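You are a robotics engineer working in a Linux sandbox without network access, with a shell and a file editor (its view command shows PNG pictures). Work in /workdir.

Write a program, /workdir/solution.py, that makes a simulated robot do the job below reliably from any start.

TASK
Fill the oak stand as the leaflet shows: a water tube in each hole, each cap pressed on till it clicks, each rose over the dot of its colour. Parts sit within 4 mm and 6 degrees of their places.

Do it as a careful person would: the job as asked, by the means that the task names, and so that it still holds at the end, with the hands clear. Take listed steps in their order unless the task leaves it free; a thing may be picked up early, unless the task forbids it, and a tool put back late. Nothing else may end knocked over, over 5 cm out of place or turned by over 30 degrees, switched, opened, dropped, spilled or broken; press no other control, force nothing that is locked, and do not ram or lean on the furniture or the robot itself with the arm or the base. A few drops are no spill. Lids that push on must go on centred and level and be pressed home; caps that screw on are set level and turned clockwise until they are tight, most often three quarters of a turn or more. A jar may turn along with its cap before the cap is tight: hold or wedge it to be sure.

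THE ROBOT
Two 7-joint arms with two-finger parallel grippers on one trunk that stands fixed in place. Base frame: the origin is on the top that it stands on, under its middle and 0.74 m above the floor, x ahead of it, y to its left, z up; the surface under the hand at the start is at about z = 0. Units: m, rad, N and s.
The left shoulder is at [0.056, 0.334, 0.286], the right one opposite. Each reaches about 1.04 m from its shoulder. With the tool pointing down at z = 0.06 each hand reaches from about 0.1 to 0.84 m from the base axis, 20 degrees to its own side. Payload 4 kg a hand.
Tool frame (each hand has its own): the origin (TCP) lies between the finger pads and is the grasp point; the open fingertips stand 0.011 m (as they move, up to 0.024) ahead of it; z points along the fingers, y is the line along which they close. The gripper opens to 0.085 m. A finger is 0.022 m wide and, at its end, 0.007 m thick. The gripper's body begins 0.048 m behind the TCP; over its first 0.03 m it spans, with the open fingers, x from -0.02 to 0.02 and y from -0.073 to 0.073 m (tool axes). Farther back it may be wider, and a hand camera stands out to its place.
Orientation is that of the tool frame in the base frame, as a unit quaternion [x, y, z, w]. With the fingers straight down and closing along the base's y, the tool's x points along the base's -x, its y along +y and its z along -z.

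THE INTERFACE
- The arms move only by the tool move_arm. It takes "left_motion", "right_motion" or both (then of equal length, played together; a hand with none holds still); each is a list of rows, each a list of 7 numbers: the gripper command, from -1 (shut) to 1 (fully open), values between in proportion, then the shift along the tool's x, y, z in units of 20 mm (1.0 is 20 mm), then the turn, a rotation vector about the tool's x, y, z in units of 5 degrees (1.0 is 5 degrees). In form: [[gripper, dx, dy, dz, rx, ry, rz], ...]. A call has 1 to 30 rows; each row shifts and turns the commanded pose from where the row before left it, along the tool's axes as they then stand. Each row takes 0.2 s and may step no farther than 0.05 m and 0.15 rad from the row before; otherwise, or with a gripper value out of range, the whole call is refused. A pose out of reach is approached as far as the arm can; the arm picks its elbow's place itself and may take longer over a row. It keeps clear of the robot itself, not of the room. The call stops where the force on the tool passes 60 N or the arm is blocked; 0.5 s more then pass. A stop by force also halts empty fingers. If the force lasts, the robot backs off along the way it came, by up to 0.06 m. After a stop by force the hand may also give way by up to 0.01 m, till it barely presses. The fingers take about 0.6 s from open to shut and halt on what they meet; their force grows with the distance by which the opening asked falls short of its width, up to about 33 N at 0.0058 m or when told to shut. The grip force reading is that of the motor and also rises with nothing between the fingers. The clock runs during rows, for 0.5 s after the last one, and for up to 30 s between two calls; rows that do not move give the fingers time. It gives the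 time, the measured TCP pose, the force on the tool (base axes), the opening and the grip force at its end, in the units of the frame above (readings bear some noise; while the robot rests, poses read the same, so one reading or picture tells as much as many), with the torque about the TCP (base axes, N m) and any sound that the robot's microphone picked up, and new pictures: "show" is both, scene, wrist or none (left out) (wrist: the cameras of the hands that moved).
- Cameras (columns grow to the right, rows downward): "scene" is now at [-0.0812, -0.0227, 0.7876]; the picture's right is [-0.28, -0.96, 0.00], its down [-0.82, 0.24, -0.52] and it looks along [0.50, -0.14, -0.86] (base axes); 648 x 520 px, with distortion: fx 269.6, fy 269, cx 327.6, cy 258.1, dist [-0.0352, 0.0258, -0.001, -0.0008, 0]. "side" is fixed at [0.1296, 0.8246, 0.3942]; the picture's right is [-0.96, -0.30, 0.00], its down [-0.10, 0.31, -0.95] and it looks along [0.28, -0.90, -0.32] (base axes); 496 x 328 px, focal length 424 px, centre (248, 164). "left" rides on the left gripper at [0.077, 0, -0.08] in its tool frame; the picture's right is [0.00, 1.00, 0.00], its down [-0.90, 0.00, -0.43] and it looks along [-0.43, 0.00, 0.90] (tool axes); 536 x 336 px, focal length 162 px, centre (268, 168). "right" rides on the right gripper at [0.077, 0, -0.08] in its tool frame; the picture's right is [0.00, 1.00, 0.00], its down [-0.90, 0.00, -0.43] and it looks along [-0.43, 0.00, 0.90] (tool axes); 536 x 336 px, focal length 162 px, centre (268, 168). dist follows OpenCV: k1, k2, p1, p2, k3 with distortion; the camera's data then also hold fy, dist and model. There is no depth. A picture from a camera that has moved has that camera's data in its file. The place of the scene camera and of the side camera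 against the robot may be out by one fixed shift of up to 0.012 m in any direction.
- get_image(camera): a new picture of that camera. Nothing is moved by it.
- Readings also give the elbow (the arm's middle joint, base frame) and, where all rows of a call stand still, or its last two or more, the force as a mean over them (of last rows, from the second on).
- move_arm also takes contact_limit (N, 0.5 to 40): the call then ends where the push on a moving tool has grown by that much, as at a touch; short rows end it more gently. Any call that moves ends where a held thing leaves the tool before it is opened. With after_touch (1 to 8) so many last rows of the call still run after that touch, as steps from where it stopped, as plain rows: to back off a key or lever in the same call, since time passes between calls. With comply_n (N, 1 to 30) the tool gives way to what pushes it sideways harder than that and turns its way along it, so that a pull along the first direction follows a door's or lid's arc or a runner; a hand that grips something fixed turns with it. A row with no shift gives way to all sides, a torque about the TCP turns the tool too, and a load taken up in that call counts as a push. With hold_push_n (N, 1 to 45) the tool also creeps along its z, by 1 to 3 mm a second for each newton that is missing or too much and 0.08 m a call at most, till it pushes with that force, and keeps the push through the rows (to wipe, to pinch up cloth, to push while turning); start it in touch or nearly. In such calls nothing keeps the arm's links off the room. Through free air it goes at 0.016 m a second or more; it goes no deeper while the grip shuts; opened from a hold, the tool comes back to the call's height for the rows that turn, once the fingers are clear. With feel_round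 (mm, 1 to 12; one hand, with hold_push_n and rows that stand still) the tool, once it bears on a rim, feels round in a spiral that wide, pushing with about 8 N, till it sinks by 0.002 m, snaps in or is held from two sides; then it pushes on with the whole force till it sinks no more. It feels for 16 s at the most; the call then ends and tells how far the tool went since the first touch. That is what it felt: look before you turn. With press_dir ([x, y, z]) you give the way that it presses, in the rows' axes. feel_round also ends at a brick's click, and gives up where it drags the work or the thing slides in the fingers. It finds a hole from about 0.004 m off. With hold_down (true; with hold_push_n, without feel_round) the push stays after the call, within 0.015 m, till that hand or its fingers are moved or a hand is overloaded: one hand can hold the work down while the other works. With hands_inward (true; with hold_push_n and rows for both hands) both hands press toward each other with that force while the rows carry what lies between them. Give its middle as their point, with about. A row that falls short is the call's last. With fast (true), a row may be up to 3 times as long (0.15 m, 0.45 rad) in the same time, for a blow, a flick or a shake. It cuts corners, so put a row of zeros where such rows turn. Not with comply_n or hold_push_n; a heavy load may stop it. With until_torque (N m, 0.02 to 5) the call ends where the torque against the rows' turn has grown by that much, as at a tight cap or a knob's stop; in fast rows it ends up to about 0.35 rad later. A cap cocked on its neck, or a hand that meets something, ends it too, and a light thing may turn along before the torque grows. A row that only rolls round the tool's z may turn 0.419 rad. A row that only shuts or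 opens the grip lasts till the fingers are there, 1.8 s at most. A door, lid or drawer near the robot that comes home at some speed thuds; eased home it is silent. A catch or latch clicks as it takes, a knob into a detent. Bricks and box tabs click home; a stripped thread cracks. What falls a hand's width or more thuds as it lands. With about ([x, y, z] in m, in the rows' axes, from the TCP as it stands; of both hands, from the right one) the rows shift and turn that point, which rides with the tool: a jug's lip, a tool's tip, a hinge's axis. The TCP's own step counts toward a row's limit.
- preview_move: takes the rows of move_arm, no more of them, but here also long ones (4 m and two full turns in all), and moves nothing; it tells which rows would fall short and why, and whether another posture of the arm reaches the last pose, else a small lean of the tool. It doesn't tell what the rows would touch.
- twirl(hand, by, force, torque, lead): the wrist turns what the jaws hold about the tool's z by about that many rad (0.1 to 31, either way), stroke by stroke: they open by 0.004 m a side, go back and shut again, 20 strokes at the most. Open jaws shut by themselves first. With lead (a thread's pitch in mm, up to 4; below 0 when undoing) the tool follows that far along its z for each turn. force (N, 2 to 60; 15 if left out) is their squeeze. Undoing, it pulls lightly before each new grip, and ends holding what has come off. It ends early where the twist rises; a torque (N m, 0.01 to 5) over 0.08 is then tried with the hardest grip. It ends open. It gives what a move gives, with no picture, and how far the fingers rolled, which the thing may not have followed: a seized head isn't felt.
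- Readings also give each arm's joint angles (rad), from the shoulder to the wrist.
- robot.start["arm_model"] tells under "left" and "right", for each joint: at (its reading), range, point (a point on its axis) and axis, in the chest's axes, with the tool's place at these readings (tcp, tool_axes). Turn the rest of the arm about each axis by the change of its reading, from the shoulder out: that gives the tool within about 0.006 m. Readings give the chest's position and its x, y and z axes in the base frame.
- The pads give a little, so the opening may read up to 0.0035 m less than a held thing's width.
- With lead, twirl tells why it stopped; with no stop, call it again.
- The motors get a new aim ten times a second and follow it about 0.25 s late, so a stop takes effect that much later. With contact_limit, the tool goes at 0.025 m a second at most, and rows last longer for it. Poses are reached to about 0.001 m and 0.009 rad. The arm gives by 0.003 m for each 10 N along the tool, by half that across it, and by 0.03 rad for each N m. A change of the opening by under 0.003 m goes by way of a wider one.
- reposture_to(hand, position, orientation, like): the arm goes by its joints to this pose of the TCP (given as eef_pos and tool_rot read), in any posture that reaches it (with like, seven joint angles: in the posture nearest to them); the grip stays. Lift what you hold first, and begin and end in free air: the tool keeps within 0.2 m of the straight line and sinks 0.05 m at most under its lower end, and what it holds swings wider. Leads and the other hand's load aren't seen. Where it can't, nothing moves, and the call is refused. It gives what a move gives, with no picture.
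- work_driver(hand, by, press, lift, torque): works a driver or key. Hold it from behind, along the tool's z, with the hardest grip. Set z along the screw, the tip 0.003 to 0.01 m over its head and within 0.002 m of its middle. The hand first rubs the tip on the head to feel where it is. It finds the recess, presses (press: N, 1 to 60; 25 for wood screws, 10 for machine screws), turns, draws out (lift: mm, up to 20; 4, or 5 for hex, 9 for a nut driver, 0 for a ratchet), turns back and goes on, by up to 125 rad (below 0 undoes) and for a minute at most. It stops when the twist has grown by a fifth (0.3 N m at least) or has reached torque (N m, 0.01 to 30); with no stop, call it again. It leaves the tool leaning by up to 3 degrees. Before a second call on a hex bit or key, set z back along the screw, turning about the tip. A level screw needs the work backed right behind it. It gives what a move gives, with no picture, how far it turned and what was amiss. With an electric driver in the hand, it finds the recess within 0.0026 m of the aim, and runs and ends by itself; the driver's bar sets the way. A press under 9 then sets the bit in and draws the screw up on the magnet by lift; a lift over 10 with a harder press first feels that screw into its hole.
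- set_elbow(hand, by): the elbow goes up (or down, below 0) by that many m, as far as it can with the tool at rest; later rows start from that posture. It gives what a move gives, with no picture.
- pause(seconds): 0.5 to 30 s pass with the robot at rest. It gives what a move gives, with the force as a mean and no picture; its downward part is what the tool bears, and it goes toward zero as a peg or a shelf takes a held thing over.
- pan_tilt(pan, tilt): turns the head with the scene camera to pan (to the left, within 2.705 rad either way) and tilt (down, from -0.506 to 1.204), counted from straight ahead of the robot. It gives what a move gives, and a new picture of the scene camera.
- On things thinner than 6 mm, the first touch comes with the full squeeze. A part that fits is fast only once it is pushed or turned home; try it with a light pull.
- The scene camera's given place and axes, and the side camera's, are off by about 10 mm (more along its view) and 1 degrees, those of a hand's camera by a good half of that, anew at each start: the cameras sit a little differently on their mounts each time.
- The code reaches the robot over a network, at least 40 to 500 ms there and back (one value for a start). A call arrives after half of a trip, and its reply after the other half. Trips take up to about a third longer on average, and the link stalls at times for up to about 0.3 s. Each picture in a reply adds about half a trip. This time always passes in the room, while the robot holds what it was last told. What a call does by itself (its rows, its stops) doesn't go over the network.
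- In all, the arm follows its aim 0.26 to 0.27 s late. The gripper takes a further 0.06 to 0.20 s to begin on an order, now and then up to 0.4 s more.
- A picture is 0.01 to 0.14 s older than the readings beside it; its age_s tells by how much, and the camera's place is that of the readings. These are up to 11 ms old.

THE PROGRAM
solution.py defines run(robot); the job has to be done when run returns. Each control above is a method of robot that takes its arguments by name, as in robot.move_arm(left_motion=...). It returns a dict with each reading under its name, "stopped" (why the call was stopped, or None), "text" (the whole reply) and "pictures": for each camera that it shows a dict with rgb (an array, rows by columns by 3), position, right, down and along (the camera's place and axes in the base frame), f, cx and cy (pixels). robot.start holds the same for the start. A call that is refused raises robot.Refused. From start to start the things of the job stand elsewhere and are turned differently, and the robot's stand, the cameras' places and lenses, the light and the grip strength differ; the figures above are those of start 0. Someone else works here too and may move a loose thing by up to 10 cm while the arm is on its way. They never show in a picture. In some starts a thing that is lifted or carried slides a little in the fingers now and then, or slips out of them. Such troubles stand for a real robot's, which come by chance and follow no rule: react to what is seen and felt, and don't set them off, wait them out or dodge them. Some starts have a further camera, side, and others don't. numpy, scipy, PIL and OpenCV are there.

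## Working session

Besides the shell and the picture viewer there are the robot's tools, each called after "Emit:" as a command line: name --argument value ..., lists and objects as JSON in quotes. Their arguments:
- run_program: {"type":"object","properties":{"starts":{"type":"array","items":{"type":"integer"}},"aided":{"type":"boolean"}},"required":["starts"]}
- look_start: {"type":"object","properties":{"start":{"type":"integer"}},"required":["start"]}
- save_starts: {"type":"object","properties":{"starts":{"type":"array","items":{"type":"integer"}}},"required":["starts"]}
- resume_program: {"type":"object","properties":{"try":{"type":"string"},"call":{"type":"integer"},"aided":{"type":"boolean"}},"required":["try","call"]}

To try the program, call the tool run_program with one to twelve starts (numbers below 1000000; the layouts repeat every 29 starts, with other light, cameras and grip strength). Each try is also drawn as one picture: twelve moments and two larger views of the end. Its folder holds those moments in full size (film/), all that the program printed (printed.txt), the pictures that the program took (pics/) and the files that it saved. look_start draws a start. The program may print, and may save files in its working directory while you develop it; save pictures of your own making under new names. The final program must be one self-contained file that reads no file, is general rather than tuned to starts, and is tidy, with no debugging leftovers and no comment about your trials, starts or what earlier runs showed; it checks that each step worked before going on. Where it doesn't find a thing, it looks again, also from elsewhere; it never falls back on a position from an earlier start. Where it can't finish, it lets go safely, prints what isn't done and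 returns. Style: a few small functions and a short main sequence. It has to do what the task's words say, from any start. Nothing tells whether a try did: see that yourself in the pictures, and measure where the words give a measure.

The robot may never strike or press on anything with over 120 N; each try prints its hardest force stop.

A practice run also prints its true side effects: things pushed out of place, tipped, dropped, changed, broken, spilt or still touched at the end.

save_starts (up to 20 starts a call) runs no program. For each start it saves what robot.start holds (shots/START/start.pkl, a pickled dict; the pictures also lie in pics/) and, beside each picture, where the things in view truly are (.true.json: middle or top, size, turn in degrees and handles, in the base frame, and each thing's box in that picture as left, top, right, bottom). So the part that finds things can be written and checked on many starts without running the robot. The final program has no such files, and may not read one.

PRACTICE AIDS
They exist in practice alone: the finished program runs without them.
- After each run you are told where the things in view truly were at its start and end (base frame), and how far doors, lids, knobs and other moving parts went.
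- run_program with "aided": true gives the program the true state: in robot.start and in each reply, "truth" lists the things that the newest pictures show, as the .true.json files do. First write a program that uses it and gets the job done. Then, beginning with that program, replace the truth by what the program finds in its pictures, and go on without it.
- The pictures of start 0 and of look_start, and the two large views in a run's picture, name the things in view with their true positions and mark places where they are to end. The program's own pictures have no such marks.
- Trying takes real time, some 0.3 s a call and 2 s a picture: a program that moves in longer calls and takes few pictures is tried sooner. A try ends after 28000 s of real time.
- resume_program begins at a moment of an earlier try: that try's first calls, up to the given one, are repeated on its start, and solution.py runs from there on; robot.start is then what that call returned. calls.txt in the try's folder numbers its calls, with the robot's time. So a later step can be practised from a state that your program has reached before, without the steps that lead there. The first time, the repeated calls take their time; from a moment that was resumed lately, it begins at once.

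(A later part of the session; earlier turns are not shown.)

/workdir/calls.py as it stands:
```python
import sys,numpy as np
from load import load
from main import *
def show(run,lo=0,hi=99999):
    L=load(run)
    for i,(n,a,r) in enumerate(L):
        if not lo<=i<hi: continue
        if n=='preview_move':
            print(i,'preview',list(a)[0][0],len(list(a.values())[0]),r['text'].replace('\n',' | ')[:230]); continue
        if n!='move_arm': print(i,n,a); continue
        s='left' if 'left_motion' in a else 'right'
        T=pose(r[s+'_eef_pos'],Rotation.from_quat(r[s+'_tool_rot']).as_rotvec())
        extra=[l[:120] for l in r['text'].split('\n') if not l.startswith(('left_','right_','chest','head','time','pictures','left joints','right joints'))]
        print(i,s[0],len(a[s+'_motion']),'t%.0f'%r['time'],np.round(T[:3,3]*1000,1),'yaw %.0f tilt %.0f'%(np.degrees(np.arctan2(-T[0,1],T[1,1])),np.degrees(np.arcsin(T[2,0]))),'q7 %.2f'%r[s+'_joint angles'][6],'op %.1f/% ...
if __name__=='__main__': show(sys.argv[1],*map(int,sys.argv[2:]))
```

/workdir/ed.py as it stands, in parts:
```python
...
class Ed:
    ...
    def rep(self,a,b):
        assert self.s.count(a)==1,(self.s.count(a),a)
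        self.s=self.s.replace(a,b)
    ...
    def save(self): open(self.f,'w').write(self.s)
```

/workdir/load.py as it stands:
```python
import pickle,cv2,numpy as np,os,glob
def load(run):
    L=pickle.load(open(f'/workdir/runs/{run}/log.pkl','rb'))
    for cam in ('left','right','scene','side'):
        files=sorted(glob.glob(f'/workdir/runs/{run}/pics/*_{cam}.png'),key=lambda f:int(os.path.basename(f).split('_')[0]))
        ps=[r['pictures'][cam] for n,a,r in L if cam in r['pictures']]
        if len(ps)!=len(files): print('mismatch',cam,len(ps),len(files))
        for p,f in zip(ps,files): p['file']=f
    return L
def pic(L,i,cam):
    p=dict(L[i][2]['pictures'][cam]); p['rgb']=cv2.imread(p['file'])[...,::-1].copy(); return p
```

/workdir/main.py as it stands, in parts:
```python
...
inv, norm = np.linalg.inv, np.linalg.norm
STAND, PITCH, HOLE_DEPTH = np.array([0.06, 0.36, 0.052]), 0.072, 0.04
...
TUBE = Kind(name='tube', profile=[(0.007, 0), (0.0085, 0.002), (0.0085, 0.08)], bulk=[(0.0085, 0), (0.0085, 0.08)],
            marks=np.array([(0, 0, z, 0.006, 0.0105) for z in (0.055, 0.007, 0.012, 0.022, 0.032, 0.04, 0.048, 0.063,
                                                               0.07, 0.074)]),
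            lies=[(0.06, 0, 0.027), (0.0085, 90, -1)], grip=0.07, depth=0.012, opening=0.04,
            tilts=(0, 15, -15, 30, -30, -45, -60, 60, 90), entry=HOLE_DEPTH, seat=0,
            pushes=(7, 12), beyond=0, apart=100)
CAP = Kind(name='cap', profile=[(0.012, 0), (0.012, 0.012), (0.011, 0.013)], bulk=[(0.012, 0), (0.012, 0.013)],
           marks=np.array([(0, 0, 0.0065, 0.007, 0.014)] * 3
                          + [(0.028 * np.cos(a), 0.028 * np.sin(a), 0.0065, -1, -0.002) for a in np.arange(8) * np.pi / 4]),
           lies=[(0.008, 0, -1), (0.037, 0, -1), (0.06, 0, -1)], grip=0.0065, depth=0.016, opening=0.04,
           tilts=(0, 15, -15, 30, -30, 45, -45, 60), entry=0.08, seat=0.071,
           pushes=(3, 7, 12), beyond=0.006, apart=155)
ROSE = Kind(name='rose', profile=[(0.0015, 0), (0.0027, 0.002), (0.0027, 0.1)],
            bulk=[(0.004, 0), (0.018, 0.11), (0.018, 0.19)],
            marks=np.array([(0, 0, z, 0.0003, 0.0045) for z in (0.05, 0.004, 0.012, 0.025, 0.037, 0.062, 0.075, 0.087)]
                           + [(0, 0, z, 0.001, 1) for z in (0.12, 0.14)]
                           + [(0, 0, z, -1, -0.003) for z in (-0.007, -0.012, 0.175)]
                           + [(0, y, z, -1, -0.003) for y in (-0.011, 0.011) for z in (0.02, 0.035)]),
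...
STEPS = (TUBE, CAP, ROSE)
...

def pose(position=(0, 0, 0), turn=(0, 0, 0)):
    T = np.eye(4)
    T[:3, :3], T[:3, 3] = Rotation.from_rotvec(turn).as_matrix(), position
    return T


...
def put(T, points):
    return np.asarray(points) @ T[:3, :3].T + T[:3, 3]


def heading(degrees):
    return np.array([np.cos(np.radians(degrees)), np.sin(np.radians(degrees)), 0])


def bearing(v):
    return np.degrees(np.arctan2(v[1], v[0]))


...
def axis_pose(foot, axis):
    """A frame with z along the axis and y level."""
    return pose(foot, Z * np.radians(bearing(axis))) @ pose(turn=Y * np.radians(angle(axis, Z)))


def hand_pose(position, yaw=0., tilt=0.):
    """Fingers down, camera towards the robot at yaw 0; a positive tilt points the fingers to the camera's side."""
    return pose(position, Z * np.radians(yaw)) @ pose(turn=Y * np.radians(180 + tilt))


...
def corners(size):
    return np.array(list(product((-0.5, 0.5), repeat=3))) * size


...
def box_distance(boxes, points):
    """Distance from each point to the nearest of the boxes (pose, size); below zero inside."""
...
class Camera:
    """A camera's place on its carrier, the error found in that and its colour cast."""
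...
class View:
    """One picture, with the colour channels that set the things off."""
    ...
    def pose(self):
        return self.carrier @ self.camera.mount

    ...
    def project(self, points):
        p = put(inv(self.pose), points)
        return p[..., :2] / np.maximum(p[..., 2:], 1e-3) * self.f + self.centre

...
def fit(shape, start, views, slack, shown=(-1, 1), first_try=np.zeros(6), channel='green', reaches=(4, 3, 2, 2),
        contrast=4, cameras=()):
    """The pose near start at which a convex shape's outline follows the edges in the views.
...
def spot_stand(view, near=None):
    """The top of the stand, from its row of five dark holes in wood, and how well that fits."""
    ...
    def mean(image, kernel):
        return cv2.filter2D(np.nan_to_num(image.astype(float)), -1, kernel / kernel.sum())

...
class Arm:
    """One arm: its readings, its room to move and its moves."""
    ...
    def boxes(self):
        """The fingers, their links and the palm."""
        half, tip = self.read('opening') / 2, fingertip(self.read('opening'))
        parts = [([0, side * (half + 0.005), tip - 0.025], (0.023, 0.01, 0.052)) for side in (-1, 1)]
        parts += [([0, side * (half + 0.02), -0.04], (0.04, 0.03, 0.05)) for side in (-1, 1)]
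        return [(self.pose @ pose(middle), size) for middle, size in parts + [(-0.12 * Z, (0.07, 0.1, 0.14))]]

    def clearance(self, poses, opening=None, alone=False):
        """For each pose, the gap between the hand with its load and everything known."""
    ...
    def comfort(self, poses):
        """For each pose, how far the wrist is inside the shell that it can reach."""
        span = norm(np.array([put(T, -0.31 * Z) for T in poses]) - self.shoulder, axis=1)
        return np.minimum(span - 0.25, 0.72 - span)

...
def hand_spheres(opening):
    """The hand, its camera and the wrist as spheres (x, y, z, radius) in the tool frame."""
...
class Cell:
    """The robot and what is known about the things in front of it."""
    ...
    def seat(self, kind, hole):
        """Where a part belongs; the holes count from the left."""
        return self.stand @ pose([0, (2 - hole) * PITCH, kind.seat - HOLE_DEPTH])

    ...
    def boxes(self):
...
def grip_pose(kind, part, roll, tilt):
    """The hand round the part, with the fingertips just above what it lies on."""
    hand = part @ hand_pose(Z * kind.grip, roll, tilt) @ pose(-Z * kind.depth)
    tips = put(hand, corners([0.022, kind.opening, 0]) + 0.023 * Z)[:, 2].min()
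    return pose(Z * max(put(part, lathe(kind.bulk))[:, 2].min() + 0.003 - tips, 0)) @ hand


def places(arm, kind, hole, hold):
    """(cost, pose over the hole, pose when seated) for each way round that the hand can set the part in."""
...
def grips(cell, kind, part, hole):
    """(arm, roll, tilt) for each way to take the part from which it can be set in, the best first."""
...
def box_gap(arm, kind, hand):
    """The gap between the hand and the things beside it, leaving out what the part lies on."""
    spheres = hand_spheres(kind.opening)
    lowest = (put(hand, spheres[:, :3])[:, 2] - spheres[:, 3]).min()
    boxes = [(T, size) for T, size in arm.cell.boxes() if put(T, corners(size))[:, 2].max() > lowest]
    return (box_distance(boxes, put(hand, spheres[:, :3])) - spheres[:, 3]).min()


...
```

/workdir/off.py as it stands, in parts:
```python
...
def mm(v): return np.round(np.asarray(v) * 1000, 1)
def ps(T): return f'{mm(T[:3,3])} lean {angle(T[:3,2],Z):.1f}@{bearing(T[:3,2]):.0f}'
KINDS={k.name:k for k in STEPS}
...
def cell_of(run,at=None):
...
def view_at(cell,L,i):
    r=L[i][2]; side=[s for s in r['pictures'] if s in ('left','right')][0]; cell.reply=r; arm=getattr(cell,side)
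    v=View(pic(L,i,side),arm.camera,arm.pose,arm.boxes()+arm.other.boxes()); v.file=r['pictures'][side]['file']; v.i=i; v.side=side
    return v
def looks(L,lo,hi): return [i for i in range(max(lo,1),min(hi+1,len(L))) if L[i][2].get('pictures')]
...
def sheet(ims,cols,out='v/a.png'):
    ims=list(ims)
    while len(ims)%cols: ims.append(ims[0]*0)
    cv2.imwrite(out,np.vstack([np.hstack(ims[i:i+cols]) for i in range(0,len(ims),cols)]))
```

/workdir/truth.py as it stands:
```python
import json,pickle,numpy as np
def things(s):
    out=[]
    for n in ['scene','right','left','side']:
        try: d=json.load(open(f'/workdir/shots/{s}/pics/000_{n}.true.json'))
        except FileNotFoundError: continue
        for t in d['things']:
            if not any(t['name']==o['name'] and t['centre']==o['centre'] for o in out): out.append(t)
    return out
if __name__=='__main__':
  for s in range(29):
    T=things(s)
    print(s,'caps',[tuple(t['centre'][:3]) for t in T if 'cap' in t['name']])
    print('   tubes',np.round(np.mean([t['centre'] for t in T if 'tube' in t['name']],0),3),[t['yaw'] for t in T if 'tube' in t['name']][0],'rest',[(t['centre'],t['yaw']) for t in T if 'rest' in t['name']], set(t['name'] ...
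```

```bash
cd /workdir && grep -n "SETBACK\|STATE\|STAND\|STOCK" runs/025_start8/out.txt | tail -14 | cut -c1-250; cat > r1.py <<'E'
from off import *
run='025_start8'
L=load(run); S=pickle.load(open(f'runs/{run}/states.pkl','rb')); at=max(S); cell=cell_of(run,at); cell.reply=L[at][2]
print(at,ps(cell.stand),[ (ps(T),s) for T,s in cell.furniture])
roses=[(p,norm(cell.dots-c,axis=1).argmin()) for k,p,c in cell.loose]
for p,hole in roses:
    print('hole',hole,ps(p), mm(cell.seat(ROSE,hole)[:3,3]))
    for arm in cell.arms:
        for tilt in ROSE.tilts:
            hold=inv(hand_pose(Z*ROSE.grip,0,tilt)@pose(-Z*ROSE.depth))
            on=places(arm,ROSE,hole,hold)
            hands=[grip_pose(ROSE,p,r,tilt) for r in (0,180)]
            print('  ',arm.side,tilt,'places',[round(bearing(-o[2][:3,2])) for o in on],'pick gap',mm(arm.clearance(hands,0.052,True)),'ease',mm(arm.comfort(hands)))
E
python3 r1.py; python3 calls.py 025_start8 $(python3 -c "
import pickle;print(max(pickle.load(open('/workdir/runs/025_start8/states.pkl','rb'))))") 2000 | grep preview | head -8 | cut -c1-300
```

```text
74:240 STATE [1, 1, 1, 1, 1] t=406 cpu 42
89:264 STATE [2, 1, 1, 1, 1] t=448 cpu 43
109:295 STATE [2, 2, 1, 1, 1] t=490 cpu 44
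114:307 SETBACK the cap did not come up
115:329 STOCK 6 r[365, -155, 26]1/0.12 r[352, -306, 26]4/0.11 r[357, -236, 26]3/0.01 r[347, -383, 26]0/0.23 r[340, -456, 26]2/0.14 c[293, 155, 8] c[10, 135, 8] c[60, 405, 8]
130:356 STATE [2, 2, 2, 1, 1] t=596 cpu 54
147:387 STATE [2, 2, 2, 2, 1] t=651 cpu 56
171:428 STATE [2, 2, 2, 2, 2] t=725 cpu 58
181:470 STATE [3, 2, 2, 2, 2] t=788 cpu 59
182:470 SETBACK the rose cannot be reached
183:494 STOCK 6 r[357, -236, 26]3/0.02 r[365, -155, 26]1/0.10 r[350, -306, 26]4/0.09 r[337, -456, 26]2/0.16
184:494 SETBACK the rose cannot be reached
185:516 STOCK 6 r[337, -456, 26]2/0.16 r[367, -155, 26]1/0.11 r[359, -239, 26]3/0.04 r[352, -306, 26]4/0.04
186:516 SETBACK the rose cannot be reached
470 [114.9 -79.7  52. ] lean 0.0@0 [('[202. 272.   0.] lean 0.0@0', (0.11, 0.156, 0.06)), ('[ 354. -312.    0.] lean 0.0@0', (0.18, 0.38, 0.018)), ('[468.8 116.  111.1] lean 22.0@0', (0.1, 0.43, 0.3))]
hole 1 [ 270.1 -155.    32.1] lean 93.5@0 [115.   -7.7  14. ]
   left -90 places [-45, -30, -60] pick gap [  -9.  -353.6] ease [  84.9 -123.7]
   left -105 places [-30, -45, -60] pick gap [  -9.  -337.1] ease [134.6 -80.4]
   left -75 places [-45, -30, -60, -75, -15, 15] pick gap [  -9.  -347.6] ease [  31.2 -158.9]
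   right -90 places [-45, -30] pick gap [  -9.  -353.6] ease [189.4  11.6]
   right -105 places [-30, -45] pick gap [  -9.  -337.1] ease [114.8  63.2]
   right -75 places [-45, -30, -15, 15] pick gap [  -9.  -347.6] ease [206.6 -29.5]
hole 4 [ 257.7 -299.    32.1] lean 93.5@-4 [ 114.8 -223.7   14. ]
   left -90 places [0, 45, 60, 165, 150, 180] pick gap [   4.2 -353.6] ease [ -36.1 -216.8]
   left -105 places [45, 165, 150, 0, 60, 180] pick gap [   3.3 -337.1] ease [   8.8 -175.2]
   left -75 places [15, 0, 30, 45, 60, 75, 165, 150, 180, 90] pick gap [   2.6 -347.6] ease [ -84.9 -251.3]
   right -90 places [-15, -30, 0, 45, 60, 165, -45, 150, 180] pick gap [   4.2 -353.6] ease [138.7  40.9]
   right -105 places [-30, -15, 0, 45, 165, 150, -45, 60, 180] pick gap [   3.3 -337.1] ease [56.1 93. ]
   right -75 places [-15, -30, 0, 15, 30, 45, 60, 75, 165, 150, -45, 90, 180] pick gap [   2.6 -347.6] ease [218.1  -0.1]
hole 3 [ 262.7 -229.    32.1] lean 93.5@-4 [ 114.9 -151.7   14. ]
   left -90 places [-15, 45, -165, 180, 60, 165, 0, -150] pick gap [   4.2 -353.6] ease [  20.1 -172.1]
   left -105 places [-165, 45, 180, 165, 0, -15, -150, 60] pick gap [   3.3 -337.1] ease [  68.8 -128.3]
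   left -75 places [0, -15, 30, 45, 60, -165, 180, -150, 165, 15] pick gap [   2.6 -347.6] ease [ -32.5 -208.3]
   right -90 places [-30, -15, -45, 45, 180, 60, 165, 0, -165] pick gap [   4.2 -353.6] ease [153.9  32.2]
   right -105 places [-45, -30, -15, 45, 180, 165, 0, -165, 60] pick gap [   3.3 -337.1] ease [75.1 83.5]
   right -75 places [-30, -15, 0, -45, 30, 45, 60, 180, 165, 15, -165, 75] pick gap [   2.6 -347.6] ease [230.7  -8.4]
hole 2 [ 245.2 -449.    32.1] lean 93.5@-4 [114.9 -79.7  14. ]
   left -90 places [-30, -15, -135, 45, -45, -150, 60] pick gap [   4.2 -353.6] ease [-162.3 -321.5]
   left -105 places [-15, 45, -30, -135, -150, -45, 60] pick gap [   3.3 -337.1] ease [-124.4 -284.4]
   left -75 places [-30, -15, 30, -45, -135, 45, -150, 15, 60] pick gap [   2.6 -347.6] ease [-204.4 -352.5]
   right -90 places [-30, -15, -45, 45, 60] pick gap [   4.2 -353.6] ease [146.6  36.3]
   right -105 places [-30, -15, 45, -45, 60] pick gap [   3.3 -337.1] ease [66.6 87.7]
   right -75 places [-30, -15, -45, 30, 45, 15, 60] pick gap [   2.6 -347.6] ease [224.2  -4.2]
471 preview r 15 every row is in reach
473 preview l 17 every row is in reach
477 preview l 9 every row is in reach
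480 preview l 8 every row is in reach
483 preview l 25 every row is in reach
486 preview r 16 every row is in reach
489 preview r 9 every row is in reach
492 preview r 8 every row is in reach
```

```bash
cd /workdir && cat >> r1.py <<'E'
p=roses[0][0]; arm=cell.right
for tilt in (-90,-105,-75,-60,-120):
    h=grip_pose(ROSE,p,0,tilt); sp=hand_spheres(0.052)
    print(tilt,ps(h))
    for i,b in enumerate(cell.boxes()):
        d=box_distance([b],put(h,sp[:,:3]))-sp[:,3]
        if d.min()<0.008: print('  box',i,mm(b[0][:3,3]),b[1],mm(d.min()),sp[d.argmin()])
print([t for n,a,r in L[:30] for t in r.get('truth') or [] if t['name']=='leaflet'][0])
E
python3 r1.py | tail -22
```

```text
-90 [ 438.5 -155.    32.8] lean 176.5@180
  box 8 [ 354. -312.    0.] (0.18, 0.38, 0.018) 4.2 [-0.01 -0.03  0.01  0.01]
  box 9 [468.8 116.  111.1] (0.1, 0.43, 0.3) -9.0 [ 0.    0.04 -0.07  0.03]
  box 21 [ 364.9 -155.    26.3] (np.float64(0.036), np.float64(0.036), np.float64(0.19)) 6.0 [ 0.    0.03 -0.02  0.01]
-105 [ 435.6 -155.    32.6] lean 168.5@0
  box 8 [ 354. -312.    0.] (0.18, 0.38, 0.018) 3.3 [ 0.01 -0.03  0.01  0.01]
  box 9 [468.8 116.  111.1] (0.1, 0.43, 0.3) -9.0 [ 0.    0.04 -0.07  0.03]
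  box 21 [ 364.9 -155.    26.3] (np.float64(0.036), np.float64(0.036), np.float64(0.19)) 5.4 [ 0.    0.03 -0.02  0.01]
-75 [ 441.3 -155.    32.2] lean 161.5@180
  box 8 [ 354. -312.    0.] (0.18, 0.38, 0.018) 2.6 [-0.01 -0.03  0.01  0.01]
  box 9 [468.8 116.  111.1] (0.1, 0.43, 0.3) -9.0 [ 0.    0.04 -0.07  0.03]
  box 21 [ 364.9 -155.    26.3] (np.float64(0.036), np.float64(0.036), np.float64(0.19)) 5.4 [ 0.    0.03 -0.02  0.01]
-60 [ 443.9 -155.    31. ] lean 146.5@180
  box 2 [1104.9  -79.7   52. ] (1, 4, 4) -60.5 [ 0.    0.   -0.32  0.04]
  box 8 [ 354. -312.    0.] (0.18, 0.38, 0.018) 1.3 [-0.01 -0.03  0.01  0.01]
  box 9 [468.8 116.  111.1] (0.1, 0.43, 0.3) -9.0 [ 0.    0.04 -0.07  0.03]
  box 21 [ 364.9 -155.    26.3] (np.float64(0.036), np.float64(0.036), np.float64(0.19)) 4.2 [ 0.    0.03 -0.02  0.01]
-120 [ 432.9 -155.    31.6] lean 153.5@0
  box 8 [ 354. -312.    0.] (0.18, 0.38, 0.018) 1.9 [ 0.01 -0.03  0.01  0.01]
  box 9 [468.8 116.  111.1] (0.1, 0.43, 0.3) -8.4 [ 0.    0.04 -0.07  0.03]
  box 21 [ 364.9 -155.    26.3] (np.float64(0.036), np.float64(0.036), np.float64(0.19)) 4.2 [ 0.    0.03 -0.02  0.01]
{'name': 'leaflet', 'centre': [0.467, 0.116, 0.133], 'size': [0.42, 0.193, 0.265], 'yaw': -90.0, 'tilt': 0, 'foot_top_z': [0.0, 0.265]}
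```

```bash
cd /workdir && cat truth.py; python3 - <<'E'
from truth import things
import collections
c=collections.Counter()
for s in range(29):
    for t in things(s): c[t['name']]+=1
print(c)
print([t for t in things(8) if t['name'] not in ('water tube','pierced cap')])
E
```

```text
import json,pickle,numpy as np
def things(s):
    out=[]
    for n in ['scene','right','left','side']:
        try: d=json.load(open(f'/workdir/shots/{s}/pics/000_{n}.true.json'))
        except FileNotFoundError: continue
        for t in d['things']:
            if not any(t['name']==o['name'] and t['centre']==o['centre'] for o in out): out.append(t)
    return out
if __name__=='__main__':
  for s in range(29):
    T=things(s)
    print(s,'caps',[tuple(t['centre'][:3]) for t in T if 'cap' in t['name']])
    print('   tubes',np.round(np.mean([t['centre'] for t in T if 'tube' in t['name']],0),3),[t['yaw'] for t in T if 'tube' in t['name']][0],'rest',[(t['centre'],t['yaw']) for t in T if 'rest' in t['name']], set(t['name'] for t in T)-{'water tube','single rose','pierced cap','stem rest'})
Counter({'water tube': 145, 'single rose': 145, 'pierced cap': 145, 'leaflet': 24, 'stem rest': 3, 'cork mat': 1, 'tube block': 1})
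[{'name': 'single rose', 'centre': [0.343, -0.382, 0.027], 'size': [0.052, 0.035, 0.191], 'yaw': -95.0, 'tilt': 93, 'foot_top_z': [0.004, 0.051], 'box': [451, 206, 472, 270]}, {'name': 'single rose', 'centre': [0.364, -0.157, 0.026], 'size': [0.063, 0.036, 0.19], 'yaw': -88.0, 'tilt': 94, 'foot_top_z': [-0.013, 0.066], 'box': [365, 202, 385, 266]}, {'name': 'single rose', 'centre': [0.336, -0.456, 0.027], 'size': [0.051, 0.037, 0.191], 'yaw': -94.0, 'tilt': 94, 'foot_top_z': [-0.001, 0.055], 'box': [478, 208, 502, 272]}, {'name': 'single rose', 'centre': [0.357, -0.237, 0.027], 'size': [0.048, 0.034, 0.191], 'yaw': -97.0, 'tilt': 94, 'foot_top_z': [0.0, 0.054], 'box': [399, 205, 415, 268]}, {'name': 'single rose', 'centre': [0.35, -0.309, 0.029], 'size': [0.057, 0.04, 0.191], 'yaw': -92.0, 'tilt': 93, 'foot_top_z': [-0.004, 0.063], 'box': [422, 205, 445, 270]}, {'name': 'leaflet', 'centre': [0.467, 0.116, 0.133], 'size': [0.42, 0.193, 0.265], 'yaw': -90.0, 'tilt': 0, 'foot_top_z': [0.0, 0.265], 'box': [163, 116, 353, 243]}]
```

```bash
cd /workdir && python3 - <<'E'
from off import *
L=load('025_start15'); ims=[]
for i in (500,502,572-3):
    ps_=L[i][2]['pictures']
    if ps_:
        im=cv2.imread(list(ps_.values())[0]['file']); ims.append(cv2.resize(im[40:260,130:410],None,fx=2.6,fy=2.6,interpolation=cv2.INTER_CUBIC))
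L=load('025_start8')
c=[i for i in looks(L,470,520)]
print(c)
for i in c[3:5]:
    im=cv2.imread(list(L[i][2]['pictures'].values())[0]['file']); ims.append(cv2.resize(im[20:240,130:410],None,fx=2.6,fy=2.6,interpolation=cv2.INTER_CUBIC))
sheet(ims[:4],2)
E
```

```text
[470, 476, 479, 482, 488, 491, 494, 499, 502, 505, 510, 513, 516]
```

View /workdir/v/a.png

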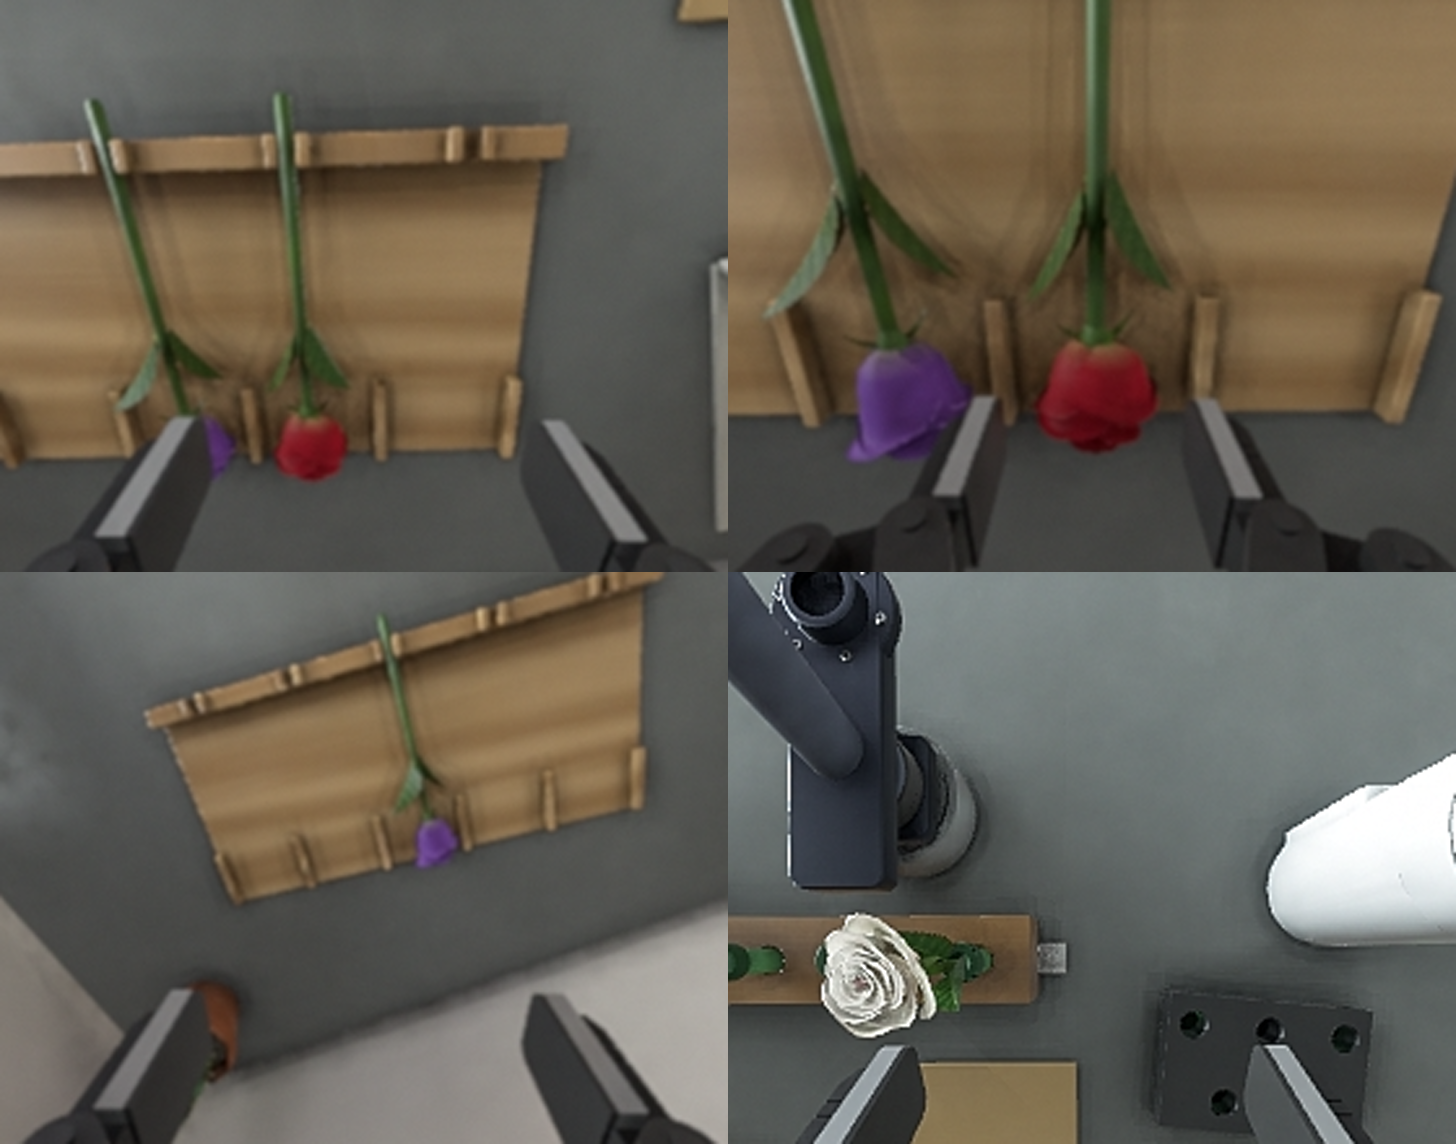

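```bash
cd /workdir && cat > lay.py <<'E'
from off import *
import json
def layout(s):
    st=pickle.load(open(f'shots/{s}/start.pkl','rb'))
    class R: start=st
    cell=Cell(R); p=st['pictures']['scene']; v=View(p,Camera(p))
    T=things(s); sc=json.load(open(f'shots/{s}/pics/000_scene.true.json'))['things']
    K=np.array([[p['f'],0,p['cx']],[0,p['fy'],p['cy']],[0,0,1]])
    P=np.array([t['centre'] for t in sc if t['name'] in('pierced cap','water tube')]); B=np.array([np.reshape(t['box'],(2,2)).mean(0) for t in sc if t['name'] in('pierced cap','water tube')])
    Bu=cv2.undistortPoints(B[:,None].astype(float),K,np.array(p['dist']),P=K)[:,0]-0.5
    g=v.camera.given
    def res(x):
        v.camera.mount=g@pose(x[:3]*0.008,x[3:]*0.015); return np.concatenate([(v.project(P)-Bu).ravel()/0.5,x])
    res(least_squares(res,np.zeros(6),loss='cauchy').x)
    cell.stand,_=spot_stand(v)
    cell.stand,_=fit(corners(STAND)-Z*STAND[2]/2,cell.stand,[v],(0.01,0.01,0,0,0,0.05),(-1e-4,1),channel='wood',reaches=(3,2,2),contrast=12)
    tubes=[t for t in T if 'tube' in t['name'] and 'water' in t['name']]; roses=[t for t in T if 'single' in t['name']]
    c=np.array([t['centre'] for t in tubes]); yaw=tubes[0]['yaw']+90
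    cell.furniture=[(pose([*((c[:3].mean(0)+c[3:].mean(0))/2)[:2],0],Z*np.radians(yaw)),(0.11,0.156,0.06))]
    r=[t for t in roses if t['size'][0]==0.057][0]; ry=r['yaw']+90-3
    cell.furniture+=[(pose(np.array([*r['centre'][:2],0])+0.006*heading(ry),Z*np.radians(ry)),(0.18,0.38,0.018))]
    lf=[t for t in T if t['name']=='leaflet']
    if lf:
        edge=pose([*lf[0]['centre'][:2],0],Z*np.radians(lf[0]['yaw']+90))@pose(-X*0.0985)
        cell.furniture+=[(edge@pose(turn=Y*np.radians(22))@pose([0.05,0,0.14]),(0.1,0.43,0.3))]
    cell.loose=[(TUBE,pose(np.array(t['centre'])-0.04*Z),None) for t in tubes]
    cell.loose+=[(CAP,pose(np.array(t['centre'])-0.0065*Z),None) for t in T if 'cap' in t['name']]
    for t in roses:
        k={0.052:0,0.063:1,0.051:2,0.048:3,0.057:4}[t['size'][0]]
        axis=heading(t['yaw']+90-(0,2,0,0,1)[k])*np.sin(np.radians(93.5))+Z*np.cos(np.radians(93.5))
        c=np.array(t['centre'])+Y*(-0.4,0.8,1.2,-0.2,3.1)[k]/1000; c[2]=0.0263
        cell.loose.append((ROSE,axis_pose(c-axis*0.095,axis),k))
    return dict(stand=cell.stand,furniture=cell.furniture,loose=[(k.name,p,c) for k,p,c in cell.loose])
def cell_for(s):
    st=pickle.load(open(f'shots/{s}/start.pkl','rb')); d=pickle.load(open('lay.pkl','rb'))[s]
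    cell=Cell.__new__(Cell); cell.reply=st; cell.arms=cell.left,cell.right=Arm(cell,'left'),Arm(cell,'right')
    cell.stand,cell.furniture,cell.loose,cell.filled=d['stand'],d['furniture'],[(KINDS[k],p,c) for k,p,c in d['loose']],[0]*5
    return cell
if __name__=='__main__':
    D={s:layout(s) for s in range(29)}; pickle.dump(D,open('lay.pkl','wb'))
    for s in (1,8,9,15): print(s,mm(D[s]['stand'][:3,3]),mm(cell_of(f'025_start{s}').stand[:3,3]), mm(D[s]['furniture'][-1][0][:3,3]),mm(cell_of(f'025_start{s}').furniture[-1][0][:3,3]))
E
python3 lay.py
cat > feas.py <<'E'
from lay import *
import sys
for s in map(int,sys.argv[1:]) if sys.argv[1:] else range(29):
    cell=cell_for(s); out=[]
    for step,kind in enumerate(STEPS):
        cell.filled=[step]*5; rest=[x for x in cell.loose if STEPS.index(x[0])>=step]
        for k,it in enumerate([x for x in rest if x[0] is kind]):
            hole=it[2] if kind is ROSE else k
            cell.filled=[step+(h<hole) for h in range(5)]
            cell.loose=[x for x in rest if x is not it]
            g=grips(cell,kind,it[1],hole)
            gap=box_gap(g[0][0],kind,grip_pose(kind,it[1],*g[0][1:])) if g else -1
            if len(g)<4 or gap<0.005: out.append(f"{kind.name}{hole} {np.rint(put(it[1],Z*kind.grip)[:2]*1000).astype(int).tolist()} n={len(g)}"+(f" {g[0][0].side[0]}{g[0][1:]} gap {mm(gap)}" if g else ''))
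        cell.loose=rest
    print(s,np.rint(cell.stand[:2,3]*1000).astype(int),'; '.join(out),flush=True)
E
(for p in "0 1 2 3 4 5 6" "7 8 9 10 11 12 13" "14 15 16 17 18 19 20 21" "22 23 24 25 26 27 28"; do OMP_NUM_THREADS=1 python3 feas.py $p & done; wait) | sort -n; nproc
```

```text
2Traceback (most recent call last):
  File "/workdir/lay.py", line 40, in <module>
    D={s:layout(s) for s in range(29)}; pickle.dump(D,open('lay.pkl','wb'))
         ~~~~~~^^^
  File "/workdir/lay.py", line 9, in layout
    P=np.array([t['centre'] for t in sc if t['name'] in('pierced cap','water tube')]); B=np.array([np.reshape(t['box'],(2,2)).mean(0) for t in sc if t['name'] in('pierced cap','water tube')])
                                                                                                              ~^^^^^^^
KeyError: 'box'
Traceback (most recent call last):
  File "/workdir/feas.py", line 4, in <module>
    cell=cell_for(s); out=[]
  File "/workdir/lay.py", line 35, in cell_for
    st=pickle.load(open(f'shots/{s}/start.pkl','rb')); d=pickle.load(open('lay.pkl','rb'))[s]
                                                                     ~~~~^^^^^^^^^^^^^^^^
FileNotFoundError: [Errno 2] No such file or directory: 'lay.pkl'
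Traceback (most recent call last):
  File "/workdir/feas.py", line 4, in <module>
    cell=cell_for(s); out=[]
  File "/workdir/lay.py", line 35, in cell_for
    st=pickle.load(open(f'shots/{s}/start.pkl','rb')); d=pickle.load(open('lay.pkl','rb'))[s]
                                                                     ~~~~^^^^^^^^^^^^^^^^
FileNotFoundError: [Errno 2] No such file or directory: 'lay.pkl'
Traceback (most recent call last):
  File "/workdir/feas.py", line 4, in <module>
    cell=cell_for(s); out=[]
  File "/workdir/lay.py", line 35, in cell_for
    st=pickle.load(open(f'shots/{s}/start.pkl','rb')); d=pickle.load(open('lay.pkl','rb'))[s]
                                                                     ~~~~^^^^^^^^^^^^^^^^
FileNotFoundError: [Errno 2] No such file or directory: 'lay.pkl'
Traceback (most recent call last):
  File "/workdir/feas.py", line 4, in <module>
    cell=cell_for(s); out=[]
  File "/workdir/lay.py", line 35, in cell_for
    st=pickle.load(open(f'shots/{s}/start.pkl','rb')); d=pickle.load(open('lay.pkl','rb'))[s]
                                                                     ~~~~^^^^^^^^^^^^^^^^
FileNotFoundError: [Errno 2] No such file or directory: 'lay.pkl'
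```

```bash
cd /workdir && cat ed.py; sed -i "s/sc=json.load(open(f'shots\/{s}\/pics\/000_scene.true.json'))\['things'\]/sc=[t for t in json.load(open(f'shots\/{s}\/pics\/000_scene.true.json'))['things'] if 'box' in t]/" lay.py
python3 - <<'E'
from ed import Ed
e=Ed()
e.rep("""    finger += [(0, w + 0.007, tip - 0.036, 0.012), (0, w / 2 + 0.025, -0.04, 0.02), (0, 0.04, -0.068, 0.025)]""",
"""    finger += [(0, w + 0.007, tip - 0.034, 0.012), (0, w + 0.017, tip - 0.051, 0.014), (0, w / 2 + 0.034, -0.054, 0.015),
               (0, w / 5 + 0.047, -0.074, 0.015), (0, w / 2 + 0.008, -0.055, 0.02)]""")
e.rep("""        hands = [grip_pose(kind, part, roll, tilt) for roll in range(0, 360, 15)]
""","""        rolls = range(0, 360, 15 if part[2, 2] > 0.7 else 5)
        hands = [grip_pose(kind, part, roll, tilt) for roll in rolls]
""")
e.rep("arm, 15 * k, tilt))","arm, rolls[k], tilt))")
e.rep("[:, 2].max() > lowest]","[:, 2].max() > lowest + 0.004]")
e.save()
E
python3 lay.py;  (for p in "0 1 2 3 4 5 6 7 8 9 10 11 12 13" "14 15 16 17 18 19 20 21 22 23 24 25 26 27 28"; do OMP_NUM_THREADS=1 python3 feas.py $p & done; wait) | sort -n
```

```text
import re
class Ed:
    def __init__(self,f='main.py'): self.f=f; self.s=open(f).read()
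    def rep(self,a,b):
        assert self.s.count(a)==1,(self.s.count(a),a)
        self.s=self.s.replace(a,b)
    def fn(self,name,new,indent=''):
        L=self.s.split('\n'); i=[k for k,l in enumerate(L) if l.startswith(indent+'def '+name+'(')]
        assert len(i)==1,(name,i); i=i[0]; j=i+1
        while j<len(L) and (L[j]=='' or L[j].startswith(indent+' ')): j+=1
        while L[j-1]=='': j-=1
        self.s='\n'.join(L[:i]+new.rstrip('\n').split('\n')+L[j:])
        self.s=re.sub(r'\n{4,}','\n\n\n',self.s)
    def save(self): open(self.f,'w').write(self.s)
1 [218.7  17.6  52. ] [214.9  20.3  52. ] [554.3 268.  111.1] [556.8 271.  111.1]
8 [108.1 -78.2  52. ] [114.9 -79.7  52. ] [467.3 116.  111.1] [468.8 116.  111.1]
9 [ 166.  -128.8   52. ] [ 165.  -129.5   52. ] [520.3  96.  111.1] [520.8  99.  111.1]
15 [269.2  20.4  52. ] [265.   20.1  52. ] [588.3 290.  111.1] [588.3 293.1 111.1]
0 [216 -78] 
1 [219  18] 
2 [265 -32] 
3 [268 -25] cap4 [219, 104] n=23 r(0, 0) gap 4.9
4 [215 -82] 
5 [265 -32] 
6 [ 209 -129] 
7 [ 267 -132] 
8 [108 -78] rose1 [437, -156] n=3 l(10, -105) gap 5.1
9 [ 166 -129] cap1 [116, -22] n=0; cap2 [211, 25] n=16 l(0, 0) gap 2.3
10 [ 215 -130] 
11 [ 266 -128] 
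12 [ 266 -131] 
13 [269 -31] 
14 [ 265 -129] 
15 [269  20] 
16 [ 213 -131] cap0 [170, -144] n=8 l(0, -15) gap 1.1
17 [ 265 -132] 
18 [ 266 -130] 
19 [213 -33] 
20 [ 167 -181] 
21 [110 -72] cap4 [133, 145] n=14 l(105, -15) gap 2.7
22 [ 264 -176] cap3 [309, -115] n=16 l(0, 0) gap 0.6
23 [266 -32] 
24 [268 -32] 
25 [ 265 -129] 
26 [ 166 -178] cap3 [113, 13] n=5 l(165, -15) gap 3.1
27 [267 -82] 
28 [ 265 -129] 
```

```bash
cd /workdir && cat > hard.py <<'E'
from lay import *
for s,xy in ((9,(116,-22)),(9,(211,25)),(16,(170,-144)),(21,(133,145)),(22,(309,-115)),(26,(113,13)),(3,(219,104))):
    cell=cell_for(s)
    it=min([x for x in cell.loose if x[0] is CAP],key=lambda x:norm(x[1][:2,3]*1000-xy))
    for tubes in (1,0):
        cell2=cell_for(s); cell2.filled=[2*tubes]*5; cell2.loose=[x for x in cell2.loose if norm(x[1][:3,3]-it[1][:3,3])>1e-6 and not (tubes and x[0] is TUBE)]
        res=[]
        for op in (0.04,0.034):
          K=CAP._replace(opening=op); best=[]
          for tilt in range(-45,61,5):
            for roll in range(0,360,5):
                h=grip_pose(K,it[1],roll,tilt); sp=hand_spheres(op); P=put(h,sp[:,:3])
                d=np.array([(box_distance([b],P)-sp[:,3]).min() for b in cell2.boxes()[1:]])
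                best.append((round(d.min()*1000,1),roll,tilt,int(d.argmin())+1))
          res.append(max(best))
        print(s,xy,'tubes' if tubes else 'empty',res,flush=True)
E
python3 hard.py
```

```text
9 (116, -22) tubes [(np.float64(-1.5), 180, -10, 1), (np.float64(-1.7), 180, -10, 1)]
9 (116, -22) empty [(np.float64(-1.5), 180, -10, 1), (np.float64(-1.7), 180, -10, 1)]
9 (211, 25) tubes [(np.float64(5.7), 180, -45, 1), (np.float64(5.2), 180, -45, 1)]
9 (211, 25) empty [(np.float64(5.7), 180, -45, 1), (np.float64(5.2), 180, -45, 1)]
16 (170, -144) tubes [(np.float64(4.3), 180, 60, 1), (np.float64(3.7), 180, 60, 1)]
16 (170, -144) empty [(np.float64(4.3), 180, 60, 1), (np.float64(3.7), 180, 60, 1)]
21 (133, 145) tubes [(np.float64(22.5), 265, 0, 7), (np.float64(22.0), 270, 0, 7)]
21 (133, 145) empty [(np.float64(22.5), 85, 0, 7), (np.float64(22.0), 90, 0, 7)]
22 (309, -115) tubes [(np.float64(4.0), 180, -45, 1), (np.float64(3.5), 180, -45, 1)]
22 (309, -115) empty [(np.float64(4.0), 180, -45, 1), (np.float64(3.5), 180, -45, 1)]
26 (113, 13) tubes [(np.float64(7.5), 170, -10, 1), (np.float64(7.0), 170, -10, 1)]
26 (113, 13) empty [(np.float64(14.1), 150, -10, 3), (np.float64(14.1), 150, -10, 3)]
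3 (219, 104) tubes [(np.float64(9.9), 180, 60, 1), (np.float64(9.2), 180, 60, 1)]
3 (219, 104) empty [(np.float64(9.9), 180, 60, 1), (np.float64(9.2), 180, 60, 1)]
```

```bash
cd /workdir && python3 - <<'E'
from lay import *
import glob
ims=[]
for s in range(29):
    st=pickle.load(open(f'shots/{s}/start.pkl','rb'))
    if 'side' in st['pictures']:
        p=st['pictures']['side']; v=View(p,Camera(p)); c=v.project(np.array([0,0,0.2]))
        print(s,np.round(p['position'],2),c.round())
        if 20<c[0]<476 and len(ims)<4:
            im=cv2.resize(p['rgb'][...,::-1],None,fx=1.5,fy=1.5,interpolation=cv2.INTER_CUBIC)
            for T,size in [(pose(Z / 2), (0.09, 0.08, 1)), (pose([0.02, 0, 0.11]), (0.1, 0.05, 0.06))]:
                P=(v.project(put(T,corners(size)))+0.5)*1.5
                for i in range(8):
                    for b in (1,2,4):
                        if not i&b: cv2.line(im,tuple(P[i].astype(int)),tuple(P[i|b].astype(int)),(0,0,255),1)
            ims.append(im)
sheet(ims,2)
E
```

```text
0 [0.13 0.82 0.39] [450. 131.]
1 [-0.01  0.89  0.39] [409. 124.]
2 [0.22 1.21 0.48] [338. 139.]
3 [0.21 0.86 0.43] [426. 115.]
4 [0.07 0.8  0.47] [368. 131.]
5 [-0.03  0.81  0.47] [407. 127.]
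6 [0.14 0.81 0.33] [428. 126.]
7 [-0.03  1.13  0.51] [347. 143.]
8 [-0.46  1.41  0.87] [291. 144.]
9 [0.47 0.7  0.39] [345. 119.]
10 [0.29 1.07 0.55] [389. 148.]
11 [0.12 0.73 0.37] [461. 140.]
12 [0.02 0.77 0.37] [396. 129.]
13 [-0.59  0.9   0.39] [369. 165.]
14 [0.22 0.7  0.56] [412. 144.]
15 [-0.37  1.16  0.45] [393. 150.]
16 [0.14 0.73 0.44] [411. 134.]
17 [0.07 0.83 0.33] [380. 124.]
18 [0.02 0.72 0.43] [431. 144.]
19 [0.17 0.93 0.33] [431. 120.]
20 [0.48 1.05 0.39] [302. 140.]
21 [0.11 0.8  0.4 ] [322. 119.]
22 [0.13 0.75 0.48] [402. 133.]
23 [0.02 0.85 0.39] [423. 135.]
24 [0.09 0.9  0.36] [425. 133.]
25 [0.37 1.03 0.62] [367. 140.]
26 [0.21 1.01 0.56] [347. 145.]
27 [-0.21  1.42  0.67] [336. 150.]
28 [0.01 1.09 0.67] [362. 146.]
```

View /workdir/v/a.png

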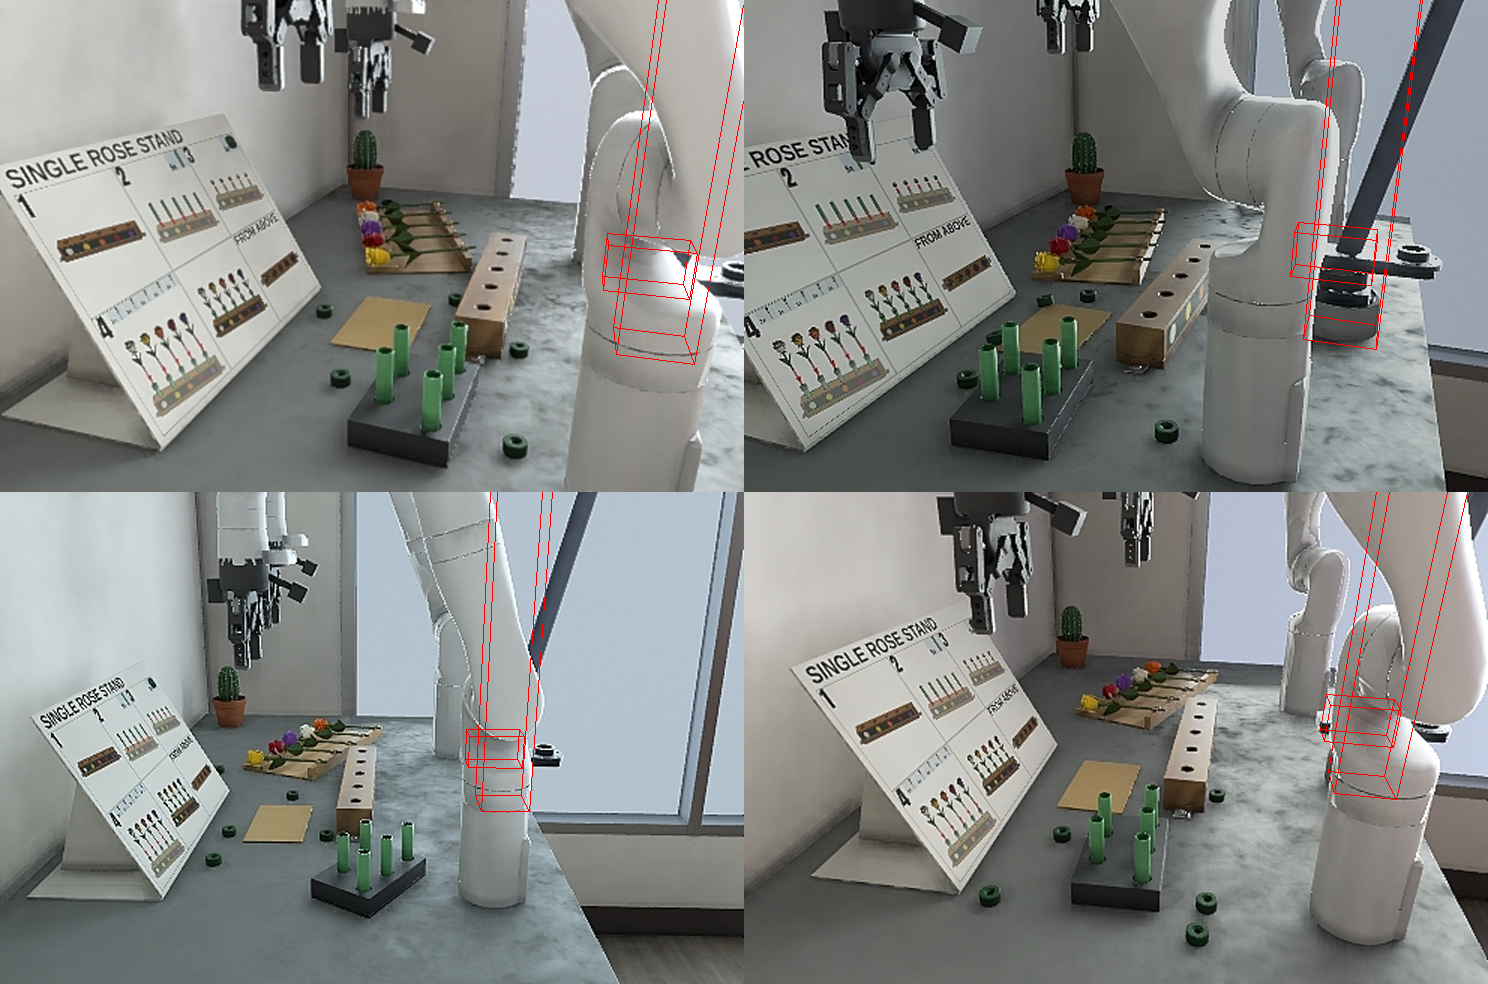

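```bash
cd /workdir && python3 - <<'E'
from lay import *
MAST=[(pose(Z*0.04),(0.08,0.08,0.08)),(pose([-0.045,0,0.095]),(0.21,0.05,0.04)),(pose(Z*0.11,-Y*0.33)@pose(Z*0.25),(0.045,0.045,0.5))]
def dr(v,im,k):
    for T,size in MAST:
        P=(v.project(put(T,corners(size)))+0.5)*k
        for i in range(8):
            for b in (1,2,4):
                if not i&b: cv2.line(im,tuple(P[i].astype(int)),tuple(P[i|b].astype(int)),(0,0,255),1)
    return cv2.resize(im,(744,492))
ims=[]
for s in (1,13,15):
    p=pickle.load(open(f'shots/{s}/start.pkl','rb'))['pictures']['side']; v=View(p,Camera(p))
    ims.append(dr(v,cv2.resize(p['rgb'][...,::-1],None,fx=1.5,fy=1.5,interpolation=cv2.INTER_CUBIC),1.5))
L=load('025_start8'); cell=cell_of('025_start8',470)
for i in (482,)+tuple(i for i in looks(L,20,70))[3:5]:
    v=view_at(cell,L,i); ims.append(dr(v,cv2.resize(cv2.imread(v.file),None,fx=1.5,fy=1.5,interpolation=cv2.INTER_CUBIC),1.5))
sheet(ims,2)
E
```

```text
(no output)
```

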